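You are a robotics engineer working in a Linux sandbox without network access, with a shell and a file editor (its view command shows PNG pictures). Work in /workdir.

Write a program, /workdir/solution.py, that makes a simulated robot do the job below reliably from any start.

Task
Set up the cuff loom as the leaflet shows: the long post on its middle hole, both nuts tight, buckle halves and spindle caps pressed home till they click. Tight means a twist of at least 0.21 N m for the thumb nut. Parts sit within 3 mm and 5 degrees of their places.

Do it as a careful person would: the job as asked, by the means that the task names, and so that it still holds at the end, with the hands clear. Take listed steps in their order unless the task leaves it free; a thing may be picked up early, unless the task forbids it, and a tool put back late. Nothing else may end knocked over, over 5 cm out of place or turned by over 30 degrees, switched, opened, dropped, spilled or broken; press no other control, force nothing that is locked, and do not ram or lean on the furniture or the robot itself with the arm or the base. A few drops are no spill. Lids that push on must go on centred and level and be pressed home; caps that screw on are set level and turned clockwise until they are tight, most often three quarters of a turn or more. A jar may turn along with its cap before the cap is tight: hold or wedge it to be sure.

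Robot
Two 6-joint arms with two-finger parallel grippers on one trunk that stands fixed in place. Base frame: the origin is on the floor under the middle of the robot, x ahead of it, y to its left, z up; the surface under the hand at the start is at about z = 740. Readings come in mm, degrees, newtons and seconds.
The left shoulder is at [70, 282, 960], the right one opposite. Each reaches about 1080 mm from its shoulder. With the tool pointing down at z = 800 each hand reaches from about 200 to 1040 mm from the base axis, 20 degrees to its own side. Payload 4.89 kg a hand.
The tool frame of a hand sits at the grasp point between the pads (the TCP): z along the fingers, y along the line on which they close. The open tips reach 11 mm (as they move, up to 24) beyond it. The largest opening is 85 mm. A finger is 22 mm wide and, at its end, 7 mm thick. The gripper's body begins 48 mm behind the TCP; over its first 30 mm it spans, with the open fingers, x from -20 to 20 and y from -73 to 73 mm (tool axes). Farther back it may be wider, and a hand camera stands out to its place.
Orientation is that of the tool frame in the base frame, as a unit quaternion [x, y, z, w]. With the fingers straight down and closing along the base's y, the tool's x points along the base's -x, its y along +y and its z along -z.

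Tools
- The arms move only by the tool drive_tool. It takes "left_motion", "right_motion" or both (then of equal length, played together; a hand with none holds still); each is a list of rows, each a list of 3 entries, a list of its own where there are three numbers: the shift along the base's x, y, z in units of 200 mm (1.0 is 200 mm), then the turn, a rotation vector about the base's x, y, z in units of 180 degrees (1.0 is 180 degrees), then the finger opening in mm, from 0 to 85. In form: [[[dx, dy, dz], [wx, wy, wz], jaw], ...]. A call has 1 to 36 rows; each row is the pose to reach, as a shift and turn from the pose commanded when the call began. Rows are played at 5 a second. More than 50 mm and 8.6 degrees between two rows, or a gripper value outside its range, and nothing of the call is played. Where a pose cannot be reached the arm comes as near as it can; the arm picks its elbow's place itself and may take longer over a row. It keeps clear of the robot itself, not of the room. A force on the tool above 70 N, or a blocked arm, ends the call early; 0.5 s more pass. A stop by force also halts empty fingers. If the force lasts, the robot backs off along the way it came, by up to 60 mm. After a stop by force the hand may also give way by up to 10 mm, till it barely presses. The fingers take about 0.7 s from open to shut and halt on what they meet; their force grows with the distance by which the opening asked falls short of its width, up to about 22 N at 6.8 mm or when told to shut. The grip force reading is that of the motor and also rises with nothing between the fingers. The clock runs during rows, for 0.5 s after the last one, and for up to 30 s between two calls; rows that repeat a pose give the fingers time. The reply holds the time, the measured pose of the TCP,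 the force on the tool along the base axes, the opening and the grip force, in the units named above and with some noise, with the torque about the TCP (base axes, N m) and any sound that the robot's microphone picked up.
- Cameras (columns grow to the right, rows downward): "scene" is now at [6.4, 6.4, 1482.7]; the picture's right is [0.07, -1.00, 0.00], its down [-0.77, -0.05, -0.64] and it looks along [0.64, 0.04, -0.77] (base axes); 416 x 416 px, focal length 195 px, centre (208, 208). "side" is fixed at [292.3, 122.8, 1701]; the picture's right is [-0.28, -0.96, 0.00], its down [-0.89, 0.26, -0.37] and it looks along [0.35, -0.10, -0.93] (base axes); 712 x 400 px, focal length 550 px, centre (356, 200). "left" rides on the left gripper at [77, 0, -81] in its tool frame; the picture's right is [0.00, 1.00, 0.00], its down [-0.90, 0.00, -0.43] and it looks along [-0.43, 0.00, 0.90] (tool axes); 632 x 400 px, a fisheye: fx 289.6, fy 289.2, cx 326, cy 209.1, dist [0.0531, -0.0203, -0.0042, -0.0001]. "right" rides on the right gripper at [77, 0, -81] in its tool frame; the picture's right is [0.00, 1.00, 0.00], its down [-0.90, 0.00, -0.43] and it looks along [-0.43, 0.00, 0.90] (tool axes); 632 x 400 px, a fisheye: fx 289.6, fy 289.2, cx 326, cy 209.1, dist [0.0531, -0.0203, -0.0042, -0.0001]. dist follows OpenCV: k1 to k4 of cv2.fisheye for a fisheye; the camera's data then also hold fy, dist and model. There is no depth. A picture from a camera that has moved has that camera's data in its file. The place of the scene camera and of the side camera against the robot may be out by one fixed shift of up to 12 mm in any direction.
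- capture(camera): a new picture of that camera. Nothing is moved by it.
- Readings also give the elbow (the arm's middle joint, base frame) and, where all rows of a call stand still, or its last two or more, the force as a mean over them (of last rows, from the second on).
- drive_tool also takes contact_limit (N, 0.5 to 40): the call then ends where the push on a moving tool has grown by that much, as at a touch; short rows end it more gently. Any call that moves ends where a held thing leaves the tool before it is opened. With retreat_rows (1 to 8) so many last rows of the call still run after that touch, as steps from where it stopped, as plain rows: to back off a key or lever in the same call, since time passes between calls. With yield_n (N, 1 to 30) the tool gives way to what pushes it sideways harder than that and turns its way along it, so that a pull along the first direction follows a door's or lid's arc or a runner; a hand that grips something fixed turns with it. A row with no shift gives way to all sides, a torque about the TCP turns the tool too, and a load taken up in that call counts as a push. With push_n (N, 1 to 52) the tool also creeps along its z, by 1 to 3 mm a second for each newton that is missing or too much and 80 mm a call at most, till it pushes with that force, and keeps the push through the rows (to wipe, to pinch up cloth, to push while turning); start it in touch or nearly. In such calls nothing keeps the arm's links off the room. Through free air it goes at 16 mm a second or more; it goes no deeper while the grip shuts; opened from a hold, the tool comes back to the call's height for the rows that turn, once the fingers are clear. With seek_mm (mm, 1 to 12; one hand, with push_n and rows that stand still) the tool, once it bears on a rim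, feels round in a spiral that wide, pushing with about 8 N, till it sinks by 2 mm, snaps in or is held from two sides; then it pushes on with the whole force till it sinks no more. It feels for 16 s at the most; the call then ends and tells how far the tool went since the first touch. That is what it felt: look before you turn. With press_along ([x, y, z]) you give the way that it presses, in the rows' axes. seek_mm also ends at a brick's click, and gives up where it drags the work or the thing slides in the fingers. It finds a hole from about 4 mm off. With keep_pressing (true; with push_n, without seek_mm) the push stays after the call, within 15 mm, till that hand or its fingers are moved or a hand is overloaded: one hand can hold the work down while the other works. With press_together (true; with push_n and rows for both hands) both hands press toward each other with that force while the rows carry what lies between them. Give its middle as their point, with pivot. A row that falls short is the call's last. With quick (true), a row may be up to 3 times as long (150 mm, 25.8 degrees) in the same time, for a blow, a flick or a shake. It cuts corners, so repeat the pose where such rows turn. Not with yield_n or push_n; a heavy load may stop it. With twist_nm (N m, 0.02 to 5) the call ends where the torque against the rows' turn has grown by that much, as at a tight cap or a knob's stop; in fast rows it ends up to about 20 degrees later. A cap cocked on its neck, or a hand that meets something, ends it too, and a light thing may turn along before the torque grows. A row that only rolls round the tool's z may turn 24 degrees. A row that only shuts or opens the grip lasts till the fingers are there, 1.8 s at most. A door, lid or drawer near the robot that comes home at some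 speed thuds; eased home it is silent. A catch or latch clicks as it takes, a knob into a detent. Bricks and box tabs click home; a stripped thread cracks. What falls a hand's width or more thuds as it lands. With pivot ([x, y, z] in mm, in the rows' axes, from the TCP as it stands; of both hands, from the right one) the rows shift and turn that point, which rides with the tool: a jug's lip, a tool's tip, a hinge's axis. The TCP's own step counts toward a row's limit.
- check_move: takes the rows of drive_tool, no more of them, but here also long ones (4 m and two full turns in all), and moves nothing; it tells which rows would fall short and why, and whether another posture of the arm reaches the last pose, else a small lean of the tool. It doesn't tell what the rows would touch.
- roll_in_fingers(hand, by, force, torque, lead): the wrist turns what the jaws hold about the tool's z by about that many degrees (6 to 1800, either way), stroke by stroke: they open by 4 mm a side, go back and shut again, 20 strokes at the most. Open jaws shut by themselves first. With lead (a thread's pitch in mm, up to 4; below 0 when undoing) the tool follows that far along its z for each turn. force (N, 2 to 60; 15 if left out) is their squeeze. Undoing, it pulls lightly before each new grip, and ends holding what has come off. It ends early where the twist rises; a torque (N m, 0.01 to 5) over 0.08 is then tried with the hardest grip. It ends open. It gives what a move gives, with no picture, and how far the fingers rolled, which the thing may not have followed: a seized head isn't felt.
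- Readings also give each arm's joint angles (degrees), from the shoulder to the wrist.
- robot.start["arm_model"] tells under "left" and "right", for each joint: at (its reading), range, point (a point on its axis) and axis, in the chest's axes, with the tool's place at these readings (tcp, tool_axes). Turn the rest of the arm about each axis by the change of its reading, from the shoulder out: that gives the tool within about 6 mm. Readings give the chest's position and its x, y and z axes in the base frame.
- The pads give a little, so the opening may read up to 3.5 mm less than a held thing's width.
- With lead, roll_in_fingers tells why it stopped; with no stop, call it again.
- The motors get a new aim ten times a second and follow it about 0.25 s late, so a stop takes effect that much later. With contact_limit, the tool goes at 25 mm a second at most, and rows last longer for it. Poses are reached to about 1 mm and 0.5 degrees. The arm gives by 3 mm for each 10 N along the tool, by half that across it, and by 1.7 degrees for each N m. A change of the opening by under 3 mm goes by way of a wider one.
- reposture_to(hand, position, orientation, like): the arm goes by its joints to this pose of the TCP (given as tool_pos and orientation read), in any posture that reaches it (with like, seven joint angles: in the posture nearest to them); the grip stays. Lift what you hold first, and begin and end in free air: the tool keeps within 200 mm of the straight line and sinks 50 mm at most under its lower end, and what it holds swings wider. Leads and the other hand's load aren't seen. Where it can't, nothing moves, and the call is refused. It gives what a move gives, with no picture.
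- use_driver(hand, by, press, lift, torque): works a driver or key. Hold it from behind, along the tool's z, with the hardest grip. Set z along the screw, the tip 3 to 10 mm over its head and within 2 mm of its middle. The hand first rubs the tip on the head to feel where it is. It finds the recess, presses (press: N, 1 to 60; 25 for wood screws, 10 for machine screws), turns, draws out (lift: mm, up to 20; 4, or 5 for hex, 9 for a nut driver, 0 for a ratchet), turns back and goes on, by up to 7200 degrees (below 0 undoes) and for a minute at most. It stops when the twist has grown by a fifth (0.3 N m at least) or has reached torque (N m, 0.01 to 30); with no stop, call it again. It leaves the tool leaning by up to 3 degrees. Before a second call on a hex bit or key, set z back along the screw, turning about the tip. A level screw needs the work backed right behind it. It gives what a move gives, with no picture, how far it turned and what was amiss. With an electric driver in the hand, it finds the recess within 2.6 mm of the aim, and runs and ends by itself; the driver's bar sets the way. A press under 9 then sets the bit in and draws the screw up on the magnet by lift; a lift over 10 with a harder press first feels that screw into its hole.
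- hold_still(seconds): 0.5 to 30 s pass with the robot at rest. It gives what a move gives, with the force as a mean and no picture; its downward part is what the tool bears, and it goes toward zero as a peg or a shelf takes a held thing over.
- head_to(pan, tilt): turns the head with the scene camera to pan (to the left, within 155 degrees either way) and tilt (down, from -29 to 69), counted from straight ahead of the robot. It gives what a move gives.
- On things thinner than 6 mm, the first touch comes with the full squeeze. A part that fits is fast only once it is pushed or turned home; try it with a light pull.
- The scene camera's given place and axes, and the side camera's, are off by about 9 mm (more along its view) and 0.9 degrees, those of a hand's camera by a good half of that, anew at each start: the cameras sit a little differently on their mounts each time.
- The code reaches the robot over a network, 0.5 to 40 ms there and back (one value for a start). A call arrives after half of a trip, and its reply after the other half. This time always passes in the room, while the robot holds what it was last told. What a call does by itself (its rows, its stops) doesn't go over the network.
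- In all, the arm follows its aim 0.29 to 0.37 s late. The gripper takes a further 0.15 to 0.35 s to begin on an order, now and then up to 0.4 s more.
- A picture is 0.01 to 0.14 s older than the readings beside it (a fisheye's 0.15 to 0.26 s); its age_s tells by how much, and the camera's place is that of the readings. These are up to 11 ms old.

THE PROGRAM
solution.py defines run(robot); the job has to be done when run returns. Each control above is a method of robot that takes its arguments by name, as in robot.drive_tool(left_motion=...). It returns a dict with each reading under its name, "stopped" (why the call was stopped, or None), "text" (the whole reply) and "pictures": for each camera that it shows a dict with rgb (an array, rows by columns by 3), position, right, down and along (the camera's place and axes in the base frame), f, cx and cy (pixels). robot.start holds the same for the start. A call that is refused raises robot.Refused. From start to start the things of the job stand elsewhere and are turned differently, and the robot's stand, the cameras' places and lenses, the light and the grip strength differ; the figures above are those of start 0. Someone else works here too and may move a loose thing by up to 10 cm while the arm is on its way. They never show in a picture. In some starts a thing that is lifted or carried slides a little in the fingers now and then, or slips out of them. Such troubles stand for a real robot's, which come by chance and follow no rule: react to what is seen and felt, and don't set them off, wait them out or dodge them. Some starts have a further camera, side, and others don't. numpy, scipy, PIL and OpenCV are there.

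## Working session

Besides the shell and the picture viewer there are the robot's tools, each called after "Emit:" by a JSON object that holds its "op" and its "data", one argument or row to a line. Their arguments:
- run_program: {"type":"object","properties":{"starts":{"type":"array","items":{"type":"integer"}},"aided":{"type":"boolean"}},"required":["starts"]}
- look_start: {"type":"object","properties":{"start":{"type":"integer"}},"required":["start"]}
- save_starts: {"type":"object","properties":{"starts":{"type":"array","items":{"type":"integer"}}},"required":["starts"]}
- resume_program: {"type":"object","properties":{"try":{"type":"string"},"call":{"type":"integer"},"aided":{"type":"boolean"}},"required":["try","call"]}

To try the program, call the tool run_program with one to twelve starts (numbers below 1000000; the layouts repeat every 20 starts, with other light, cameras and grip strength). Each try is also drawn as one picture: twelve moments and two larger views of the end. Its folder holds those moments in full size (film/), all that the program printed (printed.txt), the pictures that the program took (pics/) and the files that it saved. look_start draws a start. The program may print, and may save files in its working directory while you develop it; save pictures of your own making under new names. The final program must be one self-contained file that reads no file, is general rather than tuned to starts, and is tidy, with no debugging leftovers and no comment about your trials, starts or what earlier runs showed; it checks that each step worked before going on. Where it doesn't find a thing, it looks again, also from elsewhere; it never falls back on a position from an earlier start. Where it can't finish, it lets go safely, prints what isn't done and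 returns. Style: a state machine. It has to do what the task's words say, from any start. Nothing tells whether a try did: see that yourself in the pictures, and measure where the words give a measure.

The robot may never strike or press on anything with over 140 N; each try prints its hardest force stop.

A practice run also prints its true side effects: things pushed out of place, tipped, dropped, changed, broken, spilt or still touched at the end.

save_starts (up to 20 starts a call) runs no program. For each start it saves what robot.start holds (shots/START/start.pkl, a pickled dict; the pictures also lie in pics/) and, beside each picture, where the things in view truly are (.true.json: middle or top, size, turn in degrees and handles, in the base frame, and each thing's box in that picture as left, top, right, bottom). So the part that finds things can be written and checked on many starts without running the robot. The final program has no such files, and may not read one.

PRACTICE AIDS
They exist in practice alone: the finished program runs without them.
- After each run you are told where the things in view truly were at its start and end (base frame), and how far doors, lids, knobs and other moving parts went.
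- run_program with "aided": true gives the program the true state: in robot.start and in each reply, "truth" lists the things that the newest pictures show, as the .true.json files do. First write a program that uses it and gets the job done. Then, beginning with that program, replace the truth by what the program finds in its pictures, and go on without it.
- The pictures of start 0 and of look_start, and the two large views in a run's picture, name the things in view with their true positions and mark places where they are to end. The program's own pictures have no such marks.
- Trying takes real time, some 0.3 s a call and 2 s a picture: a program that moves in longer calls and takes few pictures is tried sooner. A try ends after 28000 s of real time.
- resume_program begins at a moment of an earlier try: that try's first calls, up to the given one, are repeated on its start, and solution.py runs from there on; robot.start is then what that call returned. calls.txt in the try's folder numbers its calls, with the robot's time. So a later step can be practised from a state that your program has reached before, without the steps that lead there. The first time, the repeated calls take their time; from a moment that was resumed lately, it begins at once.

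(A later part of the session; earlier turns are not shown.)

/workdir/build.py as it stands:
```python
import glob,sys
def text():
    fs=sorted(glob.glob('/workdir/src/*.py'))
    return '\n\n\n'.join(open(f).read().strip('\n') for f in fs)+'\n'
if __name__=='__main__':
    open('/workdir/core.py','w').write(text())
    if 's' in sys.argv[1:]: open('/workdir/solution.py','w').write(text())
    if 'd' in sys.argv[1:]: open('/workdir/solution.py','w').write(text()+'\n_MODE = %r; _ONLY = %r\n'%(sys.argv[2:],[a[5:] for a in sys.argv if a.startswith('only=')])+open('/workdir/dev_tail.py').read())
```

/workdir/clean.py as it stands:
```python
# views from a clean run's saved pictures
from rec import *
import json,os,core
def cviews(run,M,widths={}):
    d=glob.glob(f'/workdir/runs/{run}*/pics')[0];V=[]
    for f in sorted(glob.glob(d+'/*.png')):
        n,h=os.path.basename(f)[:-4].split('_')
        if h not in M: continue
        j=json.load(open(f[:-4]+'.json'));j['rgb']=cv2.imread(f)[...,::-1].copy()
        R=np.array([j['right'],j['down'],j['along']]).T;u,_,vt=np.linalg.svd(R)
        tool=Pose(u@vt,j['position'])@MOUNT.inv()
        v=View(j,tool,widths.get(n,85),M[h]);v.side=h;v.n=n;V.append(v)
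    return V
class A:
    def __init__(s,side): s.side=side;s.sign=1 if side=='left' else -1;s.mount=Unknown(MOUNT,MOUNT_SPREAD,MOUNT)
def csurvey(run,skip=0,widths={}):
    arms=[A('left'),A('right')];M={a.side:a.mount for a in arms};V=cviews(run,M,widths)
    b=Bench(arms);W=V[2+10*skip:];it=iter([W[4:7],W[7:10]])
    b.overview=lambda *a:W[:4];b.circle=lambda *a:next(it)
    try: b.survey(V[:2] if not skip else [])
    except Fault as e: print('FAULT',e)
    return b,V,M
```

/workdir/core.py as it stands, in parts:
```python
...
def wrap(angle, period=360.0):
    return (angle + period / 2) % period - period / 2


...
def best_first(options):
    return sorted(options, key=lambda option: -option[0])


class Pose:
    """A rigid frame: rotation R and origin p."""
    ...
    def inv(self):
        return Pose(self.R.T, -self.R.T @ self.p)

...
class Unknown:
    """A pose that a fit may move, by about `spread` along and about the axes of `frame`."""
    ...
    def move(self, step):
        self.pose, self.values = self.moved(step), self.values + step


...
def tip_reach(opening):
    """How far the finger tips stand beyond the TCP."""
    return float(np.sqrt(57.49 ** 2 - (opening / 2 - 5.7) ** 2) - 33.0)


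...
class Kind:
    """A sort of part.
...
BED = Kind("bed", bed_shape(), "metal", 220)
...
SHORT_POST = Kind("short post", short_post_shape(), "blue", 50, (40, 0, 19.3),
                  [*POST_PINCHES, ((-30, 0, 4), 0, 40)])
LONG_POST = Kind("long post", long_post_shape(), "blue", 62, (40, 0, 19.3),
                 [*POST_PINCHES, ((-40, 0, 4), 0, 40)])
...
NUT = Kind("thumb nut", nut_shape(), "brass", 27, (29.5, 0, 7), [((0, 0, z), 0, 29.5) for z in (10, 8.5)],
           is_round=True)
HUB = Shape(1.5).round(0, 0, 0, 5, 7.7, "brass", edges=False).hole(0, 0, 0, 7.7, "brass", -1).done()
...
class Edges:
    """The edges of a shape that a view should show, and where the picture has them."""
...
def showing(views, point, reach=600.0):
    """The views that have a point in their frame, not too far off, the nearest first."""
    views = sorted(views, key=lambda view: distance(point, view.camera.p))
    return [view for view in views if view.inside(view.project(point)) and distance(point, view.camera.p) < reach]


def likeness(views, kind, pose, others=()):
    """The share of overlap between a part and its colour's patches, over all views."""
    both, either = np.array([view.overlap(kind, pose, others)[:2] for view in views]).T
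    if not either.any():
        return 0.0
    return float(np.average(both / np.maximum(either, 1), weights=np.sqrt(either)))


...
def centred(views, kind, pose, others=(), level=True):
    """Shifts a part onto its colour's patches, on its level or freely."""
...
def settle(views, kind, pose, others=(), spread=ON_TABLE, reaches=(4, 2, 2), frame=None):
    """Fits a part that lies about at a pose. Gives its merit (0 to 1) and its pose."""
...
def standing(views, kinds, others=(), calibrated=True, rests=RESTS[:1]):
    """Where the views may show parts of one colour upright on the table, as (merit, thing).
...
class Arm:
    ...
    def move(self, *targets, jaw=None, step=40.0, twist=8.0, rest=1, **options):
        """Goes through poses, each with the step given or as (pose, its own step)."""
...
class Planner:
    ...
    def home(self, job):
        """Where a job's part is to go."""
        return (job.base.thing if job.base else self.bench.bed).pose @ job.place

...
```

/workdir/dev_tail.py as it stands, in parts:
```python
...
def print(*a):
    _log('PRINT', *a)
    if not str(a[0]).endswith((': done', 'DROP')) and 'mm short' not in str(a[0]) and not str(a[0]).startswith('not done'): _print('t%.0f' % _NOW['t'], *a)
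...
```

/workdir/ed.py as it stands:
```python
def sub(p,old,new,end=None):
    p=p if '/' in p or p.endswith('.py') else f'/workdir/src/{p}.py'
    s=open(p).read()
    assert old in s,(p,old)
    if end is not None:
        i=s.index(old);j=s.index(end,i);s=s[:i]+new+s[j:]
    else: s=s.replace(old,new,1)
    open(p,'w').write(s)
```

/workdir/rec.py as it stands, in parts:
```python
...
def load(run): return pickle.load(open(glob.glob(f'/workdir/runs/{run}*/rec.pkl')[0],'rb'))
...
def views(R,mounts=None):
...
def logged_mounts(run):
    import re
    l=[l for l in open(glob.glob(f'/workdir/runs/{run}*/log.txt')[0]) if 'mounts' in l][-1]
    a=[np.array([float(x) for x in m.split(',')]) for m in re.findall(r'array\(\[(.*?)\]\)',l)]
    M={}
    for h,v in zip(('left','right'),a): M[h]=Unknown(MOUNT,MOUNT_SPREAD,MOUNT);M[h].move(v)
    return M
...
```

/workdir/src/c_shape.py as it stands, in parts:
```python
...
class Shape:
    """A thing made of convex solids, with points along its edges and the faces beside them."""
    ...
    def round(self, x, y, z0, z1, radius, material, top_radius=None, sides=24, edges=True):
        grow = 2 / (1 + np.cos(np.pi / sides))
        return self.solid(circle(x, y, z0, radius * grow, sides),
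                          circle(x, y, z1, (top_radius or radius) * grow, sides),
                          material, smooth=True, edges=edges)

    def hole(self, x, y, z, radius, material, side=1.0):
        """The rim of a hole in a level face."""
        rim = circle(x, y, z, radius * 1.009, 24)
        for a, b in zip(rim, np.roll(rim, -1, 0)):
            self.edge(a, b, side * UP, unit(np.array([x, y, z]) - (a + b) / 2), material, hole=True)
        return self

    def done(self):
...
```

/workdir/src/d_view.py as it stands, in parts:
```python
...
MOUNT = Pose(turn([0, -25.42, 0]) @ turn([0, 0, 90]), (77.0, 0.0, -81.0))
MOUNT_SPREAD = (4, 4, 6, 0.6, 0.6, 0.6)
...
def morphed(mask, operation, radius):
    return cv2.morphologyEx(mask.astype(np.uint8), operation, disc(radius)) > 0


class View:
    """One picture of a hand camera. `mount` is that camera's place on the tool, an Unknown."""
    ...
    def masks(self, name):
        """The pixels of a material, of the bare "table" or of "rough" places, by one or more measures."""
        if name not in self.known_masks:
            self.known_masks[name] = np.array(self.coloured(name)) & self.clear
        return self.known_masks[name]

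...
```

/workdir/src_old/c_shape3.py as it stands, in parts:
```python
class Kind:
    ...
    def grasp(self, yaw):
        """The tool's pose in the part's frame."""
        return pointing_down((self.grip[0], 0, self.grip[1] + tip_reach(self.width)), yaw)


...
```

View /workdir/tmp/a.png

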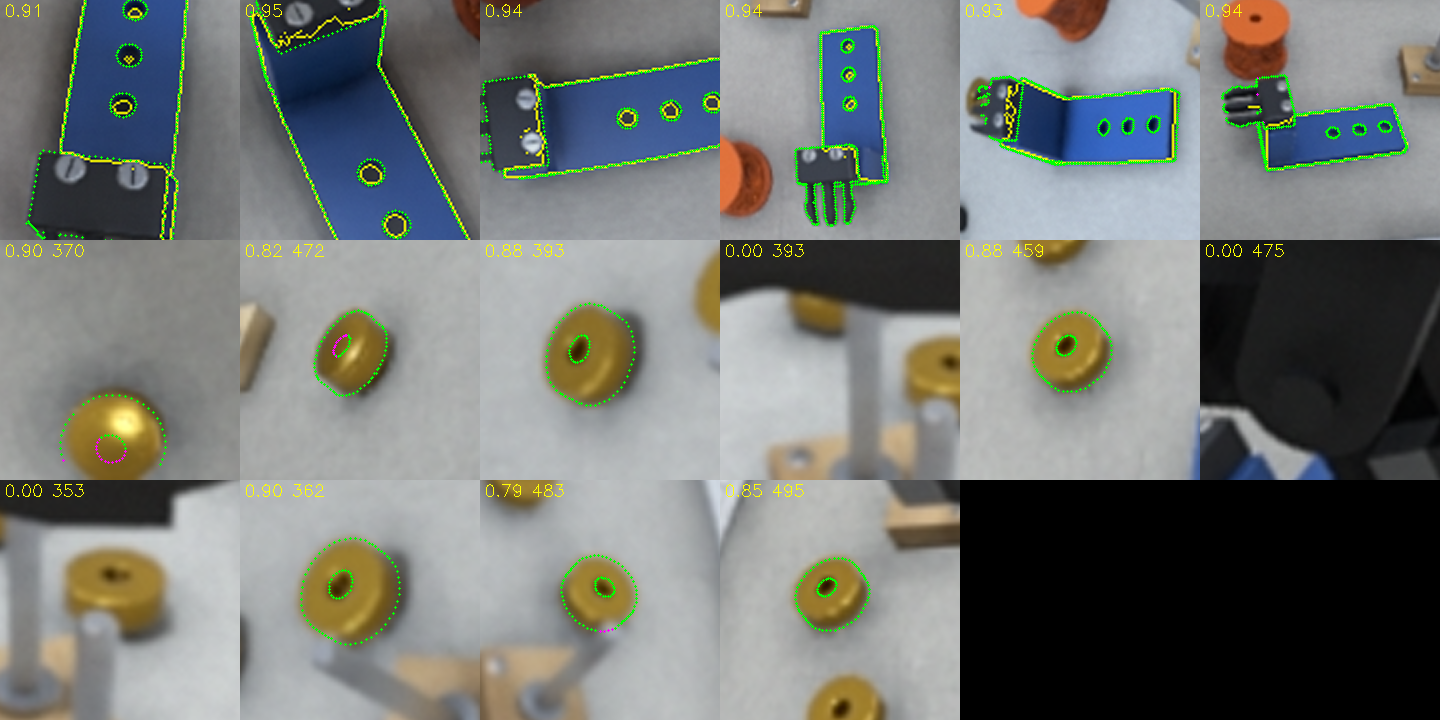

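```bash
cd /workdir; python3 - <<'E'
from ed import sub
sub('d_view3','''                elif len(seeing) == 1:
                    merit -= 0.12
                elif merit > 0.45:
                    merit, pose = settle(seeing, kind, centred(seeing, kind, pose, around), around)
''','''                elif merit > 0.45:
                    merit, pose = settle(seeing, kind, centred(seeing, kind, pose, around), around, reaches=(5, 3, 2, 2))
                    merit -= 0.12 * (sum(likeness([other], kind, pose, around) > 0.5 for other in seeing) < 2)
''')
sub('d_view3','and what only one of them has in frame counts for less.','and what only one of them shows counts for less.')
E
python3 build.py; cat > t69.py <<'E'
from rec import *
D=pickle.load(open('tmp/held_posts.pkl','rb'));res=[]
for run,name,pic,tool,mv,bed,t in D:
    m=Unknown(MOUNT,MOUNT_SPREAD,MOUNT);m.move(mv);tool=Pose(*tool);v=View(pic,tool,40,m)
    kind=SHORT_POST if name=='short post' else LONG_POST;others=[(BED.shape,Pose(*bed))]
    pads=tool@Pose(p=(0,0,tip_reach(40)-10))
    m0,p0=best_first([settle([v],kind,tool@h.grasp.inv(),others,(2,0.3,0.5,0,0,0.3),frame=pads) for h in kind.holds])[0]
    if m0<0.85: continue
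    ms=v.masks('blue');r=[]
    for i in (0,1): v.known_masks['blue']=ms[i:i+1];r.append(likeness([v],kind,p0,others))
    res.append(r)
print(np.percentile(res,[0,5,25,50],axis=0).T)
E
python3 t69.py; python3 t67.py 027_start112 026_start102 026_start111 027_start114 027_start117 022_start69
```

```text
[[0.87 0.88 0.9  0.93]
 [0.89 0.89 0.93 0.94]]
027_start112 22s 12 err 0.74 post 0.77 weakest 0.77 g post false 0.55  nut [ 747. -437.] z -2.2 -14.5
026_start102 22s 12 err 0.69 post 0.89 weakest 0.80 mb nut false 0.79  nut [649. 603.] z 6.5 -8.3
026_start111 24s 12 err 0.82 post 0.93 weakest 0.85 mb nut false 0.74  nut [648. 603.] z -10.5 -3.1
027_start114 22s 12 err 0.70 post 0.85 weakest 0.85 t post false 0.61  nut [ 698. -386.] z -3.4 4.6
027_start117 23s 12 err 0.99 post 0.92 weakest 0.88 socket false 0.57  nut [ 747. -488.] z 5.9 2.1
022_start69 23s 12 err 0.55 post 0.90 weakest 0.82 socket false 0.61  nut [ 749. -437.] z 6.4 3.3
```

```bash
cd /workdir; grep -n -A10 "^def nut_shape" src/*.py; grep -n -A14 "def hole" src/c_shape.py; python3 - <<'E'
from ed import sub
sub('d_view','''            dull = (hue > low) & (hue < 260) & (saturation > 0.22) & (value > 15)
            return [found, found | dull & morphed(found, cv2.MORPH_DILATE, 15)]
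''','''            dull = (hue > low) & (hue < 260) & (saturation > 0.22) & (value > 15)
            found |= dull & morphed(found, cv2.MORPH_DILATE, 15)
''')
E
python3 build.py
```

```text
src/c_shape2.py:76:def nut_shape():
src/c_shape2.py-77-    shape = Shape(1.5, 0.7).round(0, 0, 5, 15, 14.6, "brass").round(0, 0, 0, 5, 7.7, "brass")
src/c_shape2.py-78-    shape.hole(0, 0, 15, 4.2, "brass").hole(0, 0, 0, 4.2, "brass", -1)
src/c_shape2.py-79-    return shape.hole(0, 0, 0, 7.7, "brass", -1).done()
src/c_shape2.py-80-
src/c_shape2.py-81-
src/c_shape2.py-82-def spindle_shape():
src/c_shape2.py-83-    shape = Shape(1.5).round(0, 0, 0, 14, 4, "metal", sides=16).round(0, 0, 14, 18, 9, "metal")
src/c_shape2.py-84-    shape.round(0, 0, 18, 73.8, 3.9, "metal", sides=16)
src/c_shape2.py-85-    return shape.round(0, 0, 73.8, 75, 3.9, "metal", 2.8, sides=16).done()
src/c_shape2.py-86-
70:    def hole(self, x, y, z, radius, material, side=1.0):
71-        """The rim of a hole in a level face."""
72-        rim = circle(x, y, z, radius * 1.009, 24)
73-        for a, b in zip(rim, np.roll(rim, -1, 0)):
74-            self.edge(a, b, side * UP, unit(np.array([x, y, z]) - (a + b) / 2), material, hole=True)
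75-        return self
76-
77-    def done(self):
78-        table = np.array(self.samples, float).reshape(-1, 15)
79-        self.points, self.tangents = table[:, 0:3], table[:, 3:6]
80-        self.faces = table[:, 6:12].reshape(-1, 2, 3)
81-        self.material = table[:, 12].astype(int)
82-        self.smooth, self.is_hole = table[:, 13] > 0, table[:, 14] > 0
83-        self.corners = np.vstack([s[3] for s in self.solids])
84-        self.starts = np.cumsum([0] + [len(s[3]) for s in self.solids])
```

```bash
cd /workdir; cat > t70.py <<'E'
from clean import *
import re
BORE = Shape(1.5).round(0, 0, 5, 15, 14.6, "brass", edges=False).hole(0, 0, 15, 4.2, "brass").done()
def bore(vs,pose,others=()): 
    w=np.concatenate([[1],*(Edges(v,BORE,pose,1,others).weight for v in vs)]);return w.mean()
for run in ('026_start102','026_start111'):
    b,V,M=csurvey(run)
    for m,t in standing(V[:12],[NUT])[:4]: print(run,'%.2f'%m,t.middle,'bore %.2f'%bore(showing(V[:12],t.middle)[:6],t.pose),['%.2f'%bore([v],t.pose) for v in showing(V[:12],t.middle)[:6]])
S={}
for d in sorted(glob.glob('runs/02*/rec.pkl')):
    run=d.split('/')[1];R=load(run);V,M=views(R,logged_mounts(run));pics=[]
    for l in open(f'runs/{run}/log.txt'):
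        if l.startswith('STATE'): pics=[]
        if 'capture pic' in l: v=V[int(l.split()[-1])];pics.append(v)
        g=re.match(r'\s+settle (locate|measure_held|measure) thumb nut merit ([\d.]+) \[(.*?)\] yaw \S+ tilt ([\d.]+)',l)
        if g and float(g[2])>0.6 and float(g[4])<2: S.setdefault(g[1],[]).append(bore([v],Pose(p=[float(x) for x in g[3].split()])))
        g=re.match(r'\s+thumb nut \[(.*?)\]',l)
        if g:
            p=Pose(p=[float(x) for x in g[1].split()]);S.setdefault('survey',[]).append(bore(showing(pics,p.p)[:6],p))
for k,a in S.items(): print(k,len(a),np.percentile(a,[0,5,25,50]))
E
python3 t70.py
```

```text
026_start102 0.82 [816.84  32.67 747.5 ] bore 0.96 ['1.00', '1.00', '1.00', '1.00', '1.00', '0.88']
026_start102 0.81 [838.5  -23.68 747.5 ] bore 0.97 ['1.00', '1.00', '0.92', '1.00', '1.00', '1.00']
026_start102 0.80 [648.88 602.42 747.5 ] bore 0.34 ['0.30', '0.41']
026_start102 0.56 [ 745.69 -590.25  747.5 ] bore 0.29 ['0.19', '0.31', '0.42']
026_start111 0.91 [811.25 122.8  747.5 ] bore 1.00 ['1.00', '1.00', '1.00', '1.00', '1.00', '1.00']
026_start111 0.86 [ 395.89 -196.55  747.5 ] bore 1.00 ['1.00', '1.00', '1.00', '1.00']
026_start111 0.74 [647.93 602.75 747.5 ] bore 0.48 ['0.30', '0.68']
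026_start111 0.59 [ 745.4  -587.95  747.5 ] bore 0.41 ['0.42', '0.29', '1.00', '0.56']
survey 50 [0.76 0.95 1.   1.  ]
measure_held 42 [0.74 0.75 0.86 0.92]
measure 41 [0.42 0.6  0.84 0.95]
locate 92 [0.97 1.   1.   1.  ]
```

```bash
cd /workdir; python3 - <<'E'
from ed import sub
sub('d_view3','''    if kind is NUT:  # Only its hub tells which way up it is.
''','''    if kind is NUT:  # Only its hub tells which way up it is, and only its bore that it isn't a knob.
        hub, bore = (np.concatenate([[unseen], *(Edges(view, rim, pose, 1, others).weight for view in views)]).mean()
                     for rim, unseen in ((HUB, 0), (BORE, 1)))
        share += 0.6 * max(0.0, hub - 0.2) - 1.2 * max(0.0, 0.75 - bore) * (pose.tilt < 20)
''','    return 0.7 * likeness')
sub('c_shape4','''SPINDLE = Kind(''','''BORE = Shape(1.5).round(0, 0, 5, 15, 14.6, "brass", edges=False).hole(0, 0, 15, 4.2, "brass").done()
SPINDLE = Kind(''')
sub('d_view3','''                    merit, pose = settle(seeing, kind, centred(seeing, kind, pose, around), around, reaches=(5, 3, 2, 2))
''','''                    pose = centred(seeing, kind, pose, around)
                    merit, pose = settle(seeing, kind, pose, around, reaches=(5, 3, 2, 2))
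''')
E
python3 build.py; export OMP_NUM_THREADS=1 OPENBLAS_NUM_THREADS=1; (python3 t67.py $(cat tmp/A) > tmp/s_new_a.txt 2>&1 & python3 t67.py $(cat tmp/B) > tmp/s_new_b.txt 2>&1; wait); cat tmp/s_new_a.txt tmp/s_new_b.txt | grep -v FAULT | awk 'NF>5{n++; e+=$5; if($7<0.88||$9<0.8||$3!=12)print; for(i=1;i<=NF;i++) if($i=="false"&&$(i+1)>0.62) print} END{print n, e/n}'
```

```text
026_start102 18s 12 err 0.69 post 0.89 weakest 0.80 mb nut false 0.64  nut [649. 603.] z 6.5 -8.3
026_start104 23s 12 err 0.90 post 0.93 weakest 0.71 mb nut false 0.57  cap [ 629. -302.] z 7.6 15.0
026_start108 25s 12 err 0.77 post 0.90 weakest 0.78 mb nut false 0.56  cap [1003.  577.] z 10.1 -11.9
026_start111 20s 12 err 0.82 post 0.93 weakest 0.85 mb nut false 0.63  nut [648. 603.] z -10.5 -3.1
027_start112 20s 12 err 0.74 post 0.76 weakest 0.76 g post false 0.54  cap [ 726. -349.] z -2.2 -14.5
027_start114 19s 12 err 0.70 post 0.85 weakest 0.85 t post false 0.48  cap [ 677. -104.] z -3.4 4.6
027_start128 21s 12 err 0.90 post 0.90 weakest 0.79 mb nut false 0.60  cap [1060.  550.] z -9.1 11.2
022_start72 17s 12 err 0.42 post 0.93 weakest 0.76 mb nut false 0.55  cap [ 728. -350.] z 4.1 -0.2
024_start89 20s 12 err 0.36 post 0.92 weakest 0.86 socket false 0.64  cap [ 729. -351.] z -3.1 5.3
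44 0.5775
```

```bash
cd /workdir; cat > t71.py <<'E'
from clean import *
import core
_s=core.settle;_c=core.centred;on=[0]
def s(views,kind,pose,*a,**k):
    m,p=_s(views,kind,pose,*a,**k)
    if kind is LONG_POST and sys._getframe(1).f_code.co_name=='standing' and sys._getframe(1).f_locals['calibrated'] and p.p[1]>0: print(len(views),'%.2f'%m,pose(kind.shape.middle)[:2],'%.0f'%pose.yaw,'->',p(kind.shape.middle)[:2],'%.0f'%p.yaw)
    return m,p
import sys
core.settle=s
b,V,M=csurvey('027_start112')
E
python3 t71.py
```

```text
1 0.62 [739.44 153.98] -75 -> [739.84 153.55] -76
6 0.63 [739.13 146.75] -76 -> [738.99 147.52] -82
1 0.61 [734.51 166.34] 105 -> [734.22 164.16] 105
6 0.76 [734.12 167.45] 105 -> [735.94 167.63] 99
1 0.61 [735.22 160.61] -90 -> [734.24 158.72] -88
6 0.63 [735.97 149.48] -88 -> [738.98 147.5 ] -82
1 0.52 [738.33 162.69] 90 -> [739.46 166.  ] 90
6 0.63 [737.13 172.13] 90 -> [739.03 174.21] 91
1 0.45 [729.73 160.8 ] 120 -> [729.51 162.32] 119
6 0.48 [730.79 165.94] 119 -> [732.26 165.59] 117
1 0.46 [736.06 154.12] 105 -> [735.62 153.39] 103
6 0.73 [734.85 164.17] 103 -> [736.18 166.19] 99
1 0.60 [733.64 166.93] 105 -> [732.69 164.73] 106
6 0.58 [733.85 167.73] 106 -> [732.86 165.23] 106
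1 0.63 [736.63 171.53] 90 -> [737.78 174.26] 90
6 0.64 [737.08 173.55] 90 -> [738.9 174.2] 92
1 0.59 [739.41 145.66] -75 -> [740.22 147.68] -75
6 0.63 [739.75 146.06] -75 -> [738.99 147.53] -81
1 0.38 [599.01 120.5 ] -30 -> [599.76 112.05] -26
1 0.43 [597.29 125.78] -45 -> [596.18 129.27] -46
1 0.37 [601.85 116.68] -15 -> [601.85 116.68] -15
1 0.36 [599.49  56.21] 165 -> [601.08  53.19] 167
1 0.36 [617.3   52.14] -15 -> [617.61  50.73] -16
1 0.37 [600.04  58.32] 150 -> [603.36  58.24] 159
1 0.37 [550.3   72.46] 165 -> [549.69  74.51] 170
```

```bash
cd /workdir; python3 - <<'E'
from ed import sub
sub('d_view3','''                    pose = centred(seeing, kind, pose, around)
                    merit, pose = settle(seeing, kind, pose, around, reaches=(5, 3, 2, 2))
''','''                    for _ in range(3 if merit > 0.55 else 1):
                        merit, pose = settle(seeing, kind, centred(seeing, kind, pose, around), around)
''')
E
python3 build.py; export OMP_NUM_THREADS=1 OPENBLAS_NUM_THREADS=1; (python3 t67.py 027_start112 027_start114 026_start104 026_start108 026_start102 > tmp/s_new_a.txt 2>&1 & python3 t67.py 022_start72 024_start89 027_start117 027_start128 022_start69 > tmp/s_new_b.txt 2>&1; wait); cat tmp/s_new_a.txt tmp/s_new_b.txt; cat story.py; ls t29.py && cat t29.py
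```

```text
027_start112 21s 12 err 0.73 post 0.92 weakest 0.85 tongue false 0.54  cap [ 726. -349.] z -2.1 -14.5
027_start114 24s 12 err 0.70 post 0.85 weakest 0.85 t post false 0.49  cap [ 677. -104.] z -3.4 4.6
026_start104 25s 12 err 0.90 post 0.93 weakest 0.72 mb nut false 0.58  cap [ 629. -302.] z 7.6 15.0
026_start108 24s 12 err 0.77 post 0.90 weakest 0.78 mb nut false 0.56  cap [1003.  577.] z 10.1 -11.9
026_start102 22s 12 err 0.69 post 0.89 weakest 0.80 mb nut false 0.64  nut [649. 603.] z 6.5 -8.3
022_start72 18s 12 err 0.42 post 0.93 weakest 0.76 mb nut false 0.55  cap [ 728. -350.] z 4.1 -0.2
024_start89 25s 12 err 0.36 post 0.92 weakest 0.86 socket false 0.64  cap [ 729. -351.] z -3.1 5.3
027_start117 22s 12 err 0.99 post 0.92 weakest 0.88 socket false 0.51  cap [ 726. -399.] z 5.9 2.1
027_start128 22s 12 err 0.90 post 0.90 weakest 0.79 mb nut false 0.61  cap [1060.  551.] z -9.1 11.2
022_start69 25s 12 err 0.55 post 0.90 weakest 0.82 socket false 0.56  cap [ 714. -139.] z 6.4 3.3
import re,sys,glob
def nums(s): return [float(x) for x in re.findall(r'-?\d+\.?\d*',s)]
def story(run,job):
    L=open(glob.glob(f'/workdir/runs/{run}/log.txt')[0]).read().split('\n');on=False;state=None;out=[];pic=0;last=None;prev=None
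    for l in L:
        if l.startswith('STATE'):
            prev=state;state=l.split()[1];name=' '.join(l.split()[2:-1]);on=job in name
            if on and state=='search': out.append('\n  ')
            if on and state=='set_down': out.append('SET ')
            if on and state in('approach','press','withdraw'): out.append(state[:4]+' ')
            if on and state=='feel': out.append('f')
            continue
        if 'capture pic' in l: pic=int(l.split()[-1])
        if not on: continue
        s=l.strip()
        if s.startswith('candidates'):
            m=re.search(r'(-?\d\.\d\d) \[(.*?)\] t(\d+)',s);t=re.search(r'truth-est \[(.*?)\] tilt (\d+)',s)
            d=sum(x*x for x in nums(t[1]))**.5 if t else -1
            out.append('p%d %s (%s) t%s/%s d%.0f '%(pic-1,m[1],','.join('%d'%x for x in nums(m[2])),m[3],t and t[2],d))
        elif s.startswith('taking') and state=='pick':
            x=nums(s);out.append('[take c%.0f %s z%.0f lean%.0f pen%.0f] '%(x[0],s.split()[3][0],x[3],180-x[5],x[8]))
        elif s.startswith('held merit'):
            t=re.search(r'truth-est \[(.*?)\] tilt (\d+)',s);out.append('held %s t/%s d%.0f '%(s.split()[2],t and t[2],sum(x*x for x in nums(t[1]))**.5 if t else -1))
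        elif s.startswith('PRINT'):
            m=s.split(': ')[-1];out.append('<%s> '%m[:26].replace('the fingers ','').replace('the part ',''))
            if 'done' in m or 'GIVING' in m: out.append('\n')
        elif state=='set_down' and 'contact_limit' in s:
            x=nums(s.split('[')[1]+s.split(']')[1]);out.append('down z%.0f lean%.0f%s '%(x[2],x[4],'' if 'stopped' in s else ' NOTOUCH'))
    print(run[-2:],''.join(out).strip())
if __name__=='__main__':
    for r in sys.argv[1].split(','): story(r if '_' in r else '0*_start'+r,sys.argv[2])
t29.py
from t22 import *
def show(e,part):
    w=e['w'];b=e['bench'];job=e['job'];b.loose.append(part);t0=time.time()
    c,arm,tool,hold=w.planner.taking(job,part,w.arms)
    s='%s tilt %.0f: cost %.1f %s lean %.0f w%.0f/%.0f pen %.1f direct %s %.0fs'%(part.kind.name,part.pose.tilt,c,arm.side,180-tool.tilt,hold.width,hold.opening,hold.penalty,hold.direct,time.time()-t0)
    b.loose.remove(part)
    if not hold.direct:
        t0=time.time();T=w.planner.setting_down(job,arm,hold,hold.grasp.inv(),part);P=T@hold.grasp.inv()
        s+=' | down at %s lean %.0f part tilt %.0f fall %.1f %.0fs'%(T.p.round(),180-T.tilt,part.kind.plainest(P).tilt,P(part.kind.shape.corners)[:,2].min()-TABLE,time.time()-t0)
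    print(s,flush=True)
if sys.argv[1]=='real':
  for spec in sys.argv[2:]:
    e=ep(spec);b=e['bench'];vs=e['views'];kind=e['job'].kind
    spot=vs[1].tool.p*(1,1,0)+(-20,0,850)
    r=b.candidates(vs,kind,spot,[e['w'].planner.home(e['job'])],True)
    print(spec,'%.2f'%r[0][0],r[0][1].middle,[(t['centre'],t['tilt']) for t in e['truth']][:2]);show(e,r[0][1])
else:
    e=ep('021_start60/51');w=e['w'];b=e['bench']
    room=Relief(b.bodies()).heights[...,-1]
    for ji in (2,10,8,4,5,0,1):
        e['job']=job=w.jobs[ji];k=job.kind
        if job.base and not job.base.thing: job.base.thing=Thing(job.base.kind,w.planner.home(job.base))
        for rest in ((0,180,0),(0,90,0),(90,0,0),(0,-90,0)):
            P=Pose(turn([0,0,30])@turn(rest),(400,-330,0));P=P.shifted((TABLE-P(k.shape.corners)[:,2].min())*UP)
            show(e,Thing(k,k.plainest(P)))
```

```bash
cd /workdir; python3 - <<'E'
from ed import sub
sub('h_work','''            astray = 0.0 if part.kind.is_round else abs(wrap((pose @ in_hand).yaw - self.home(job).yaw)) / 90
''','''            astray = 0.0 if part.kind.is_round else abs(wrap((pose @ in_hand).yaw - self.home(job).yaw)) / 90
            if part.kind is SPINDLE:  # Should it topple, it is best taken up lying crosswise.
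                astray = 8 * abs(pose.R[1, 1])
''')
E
python3 build.py d drop jobs=0,1,6,7
```

```text
(no output)
```

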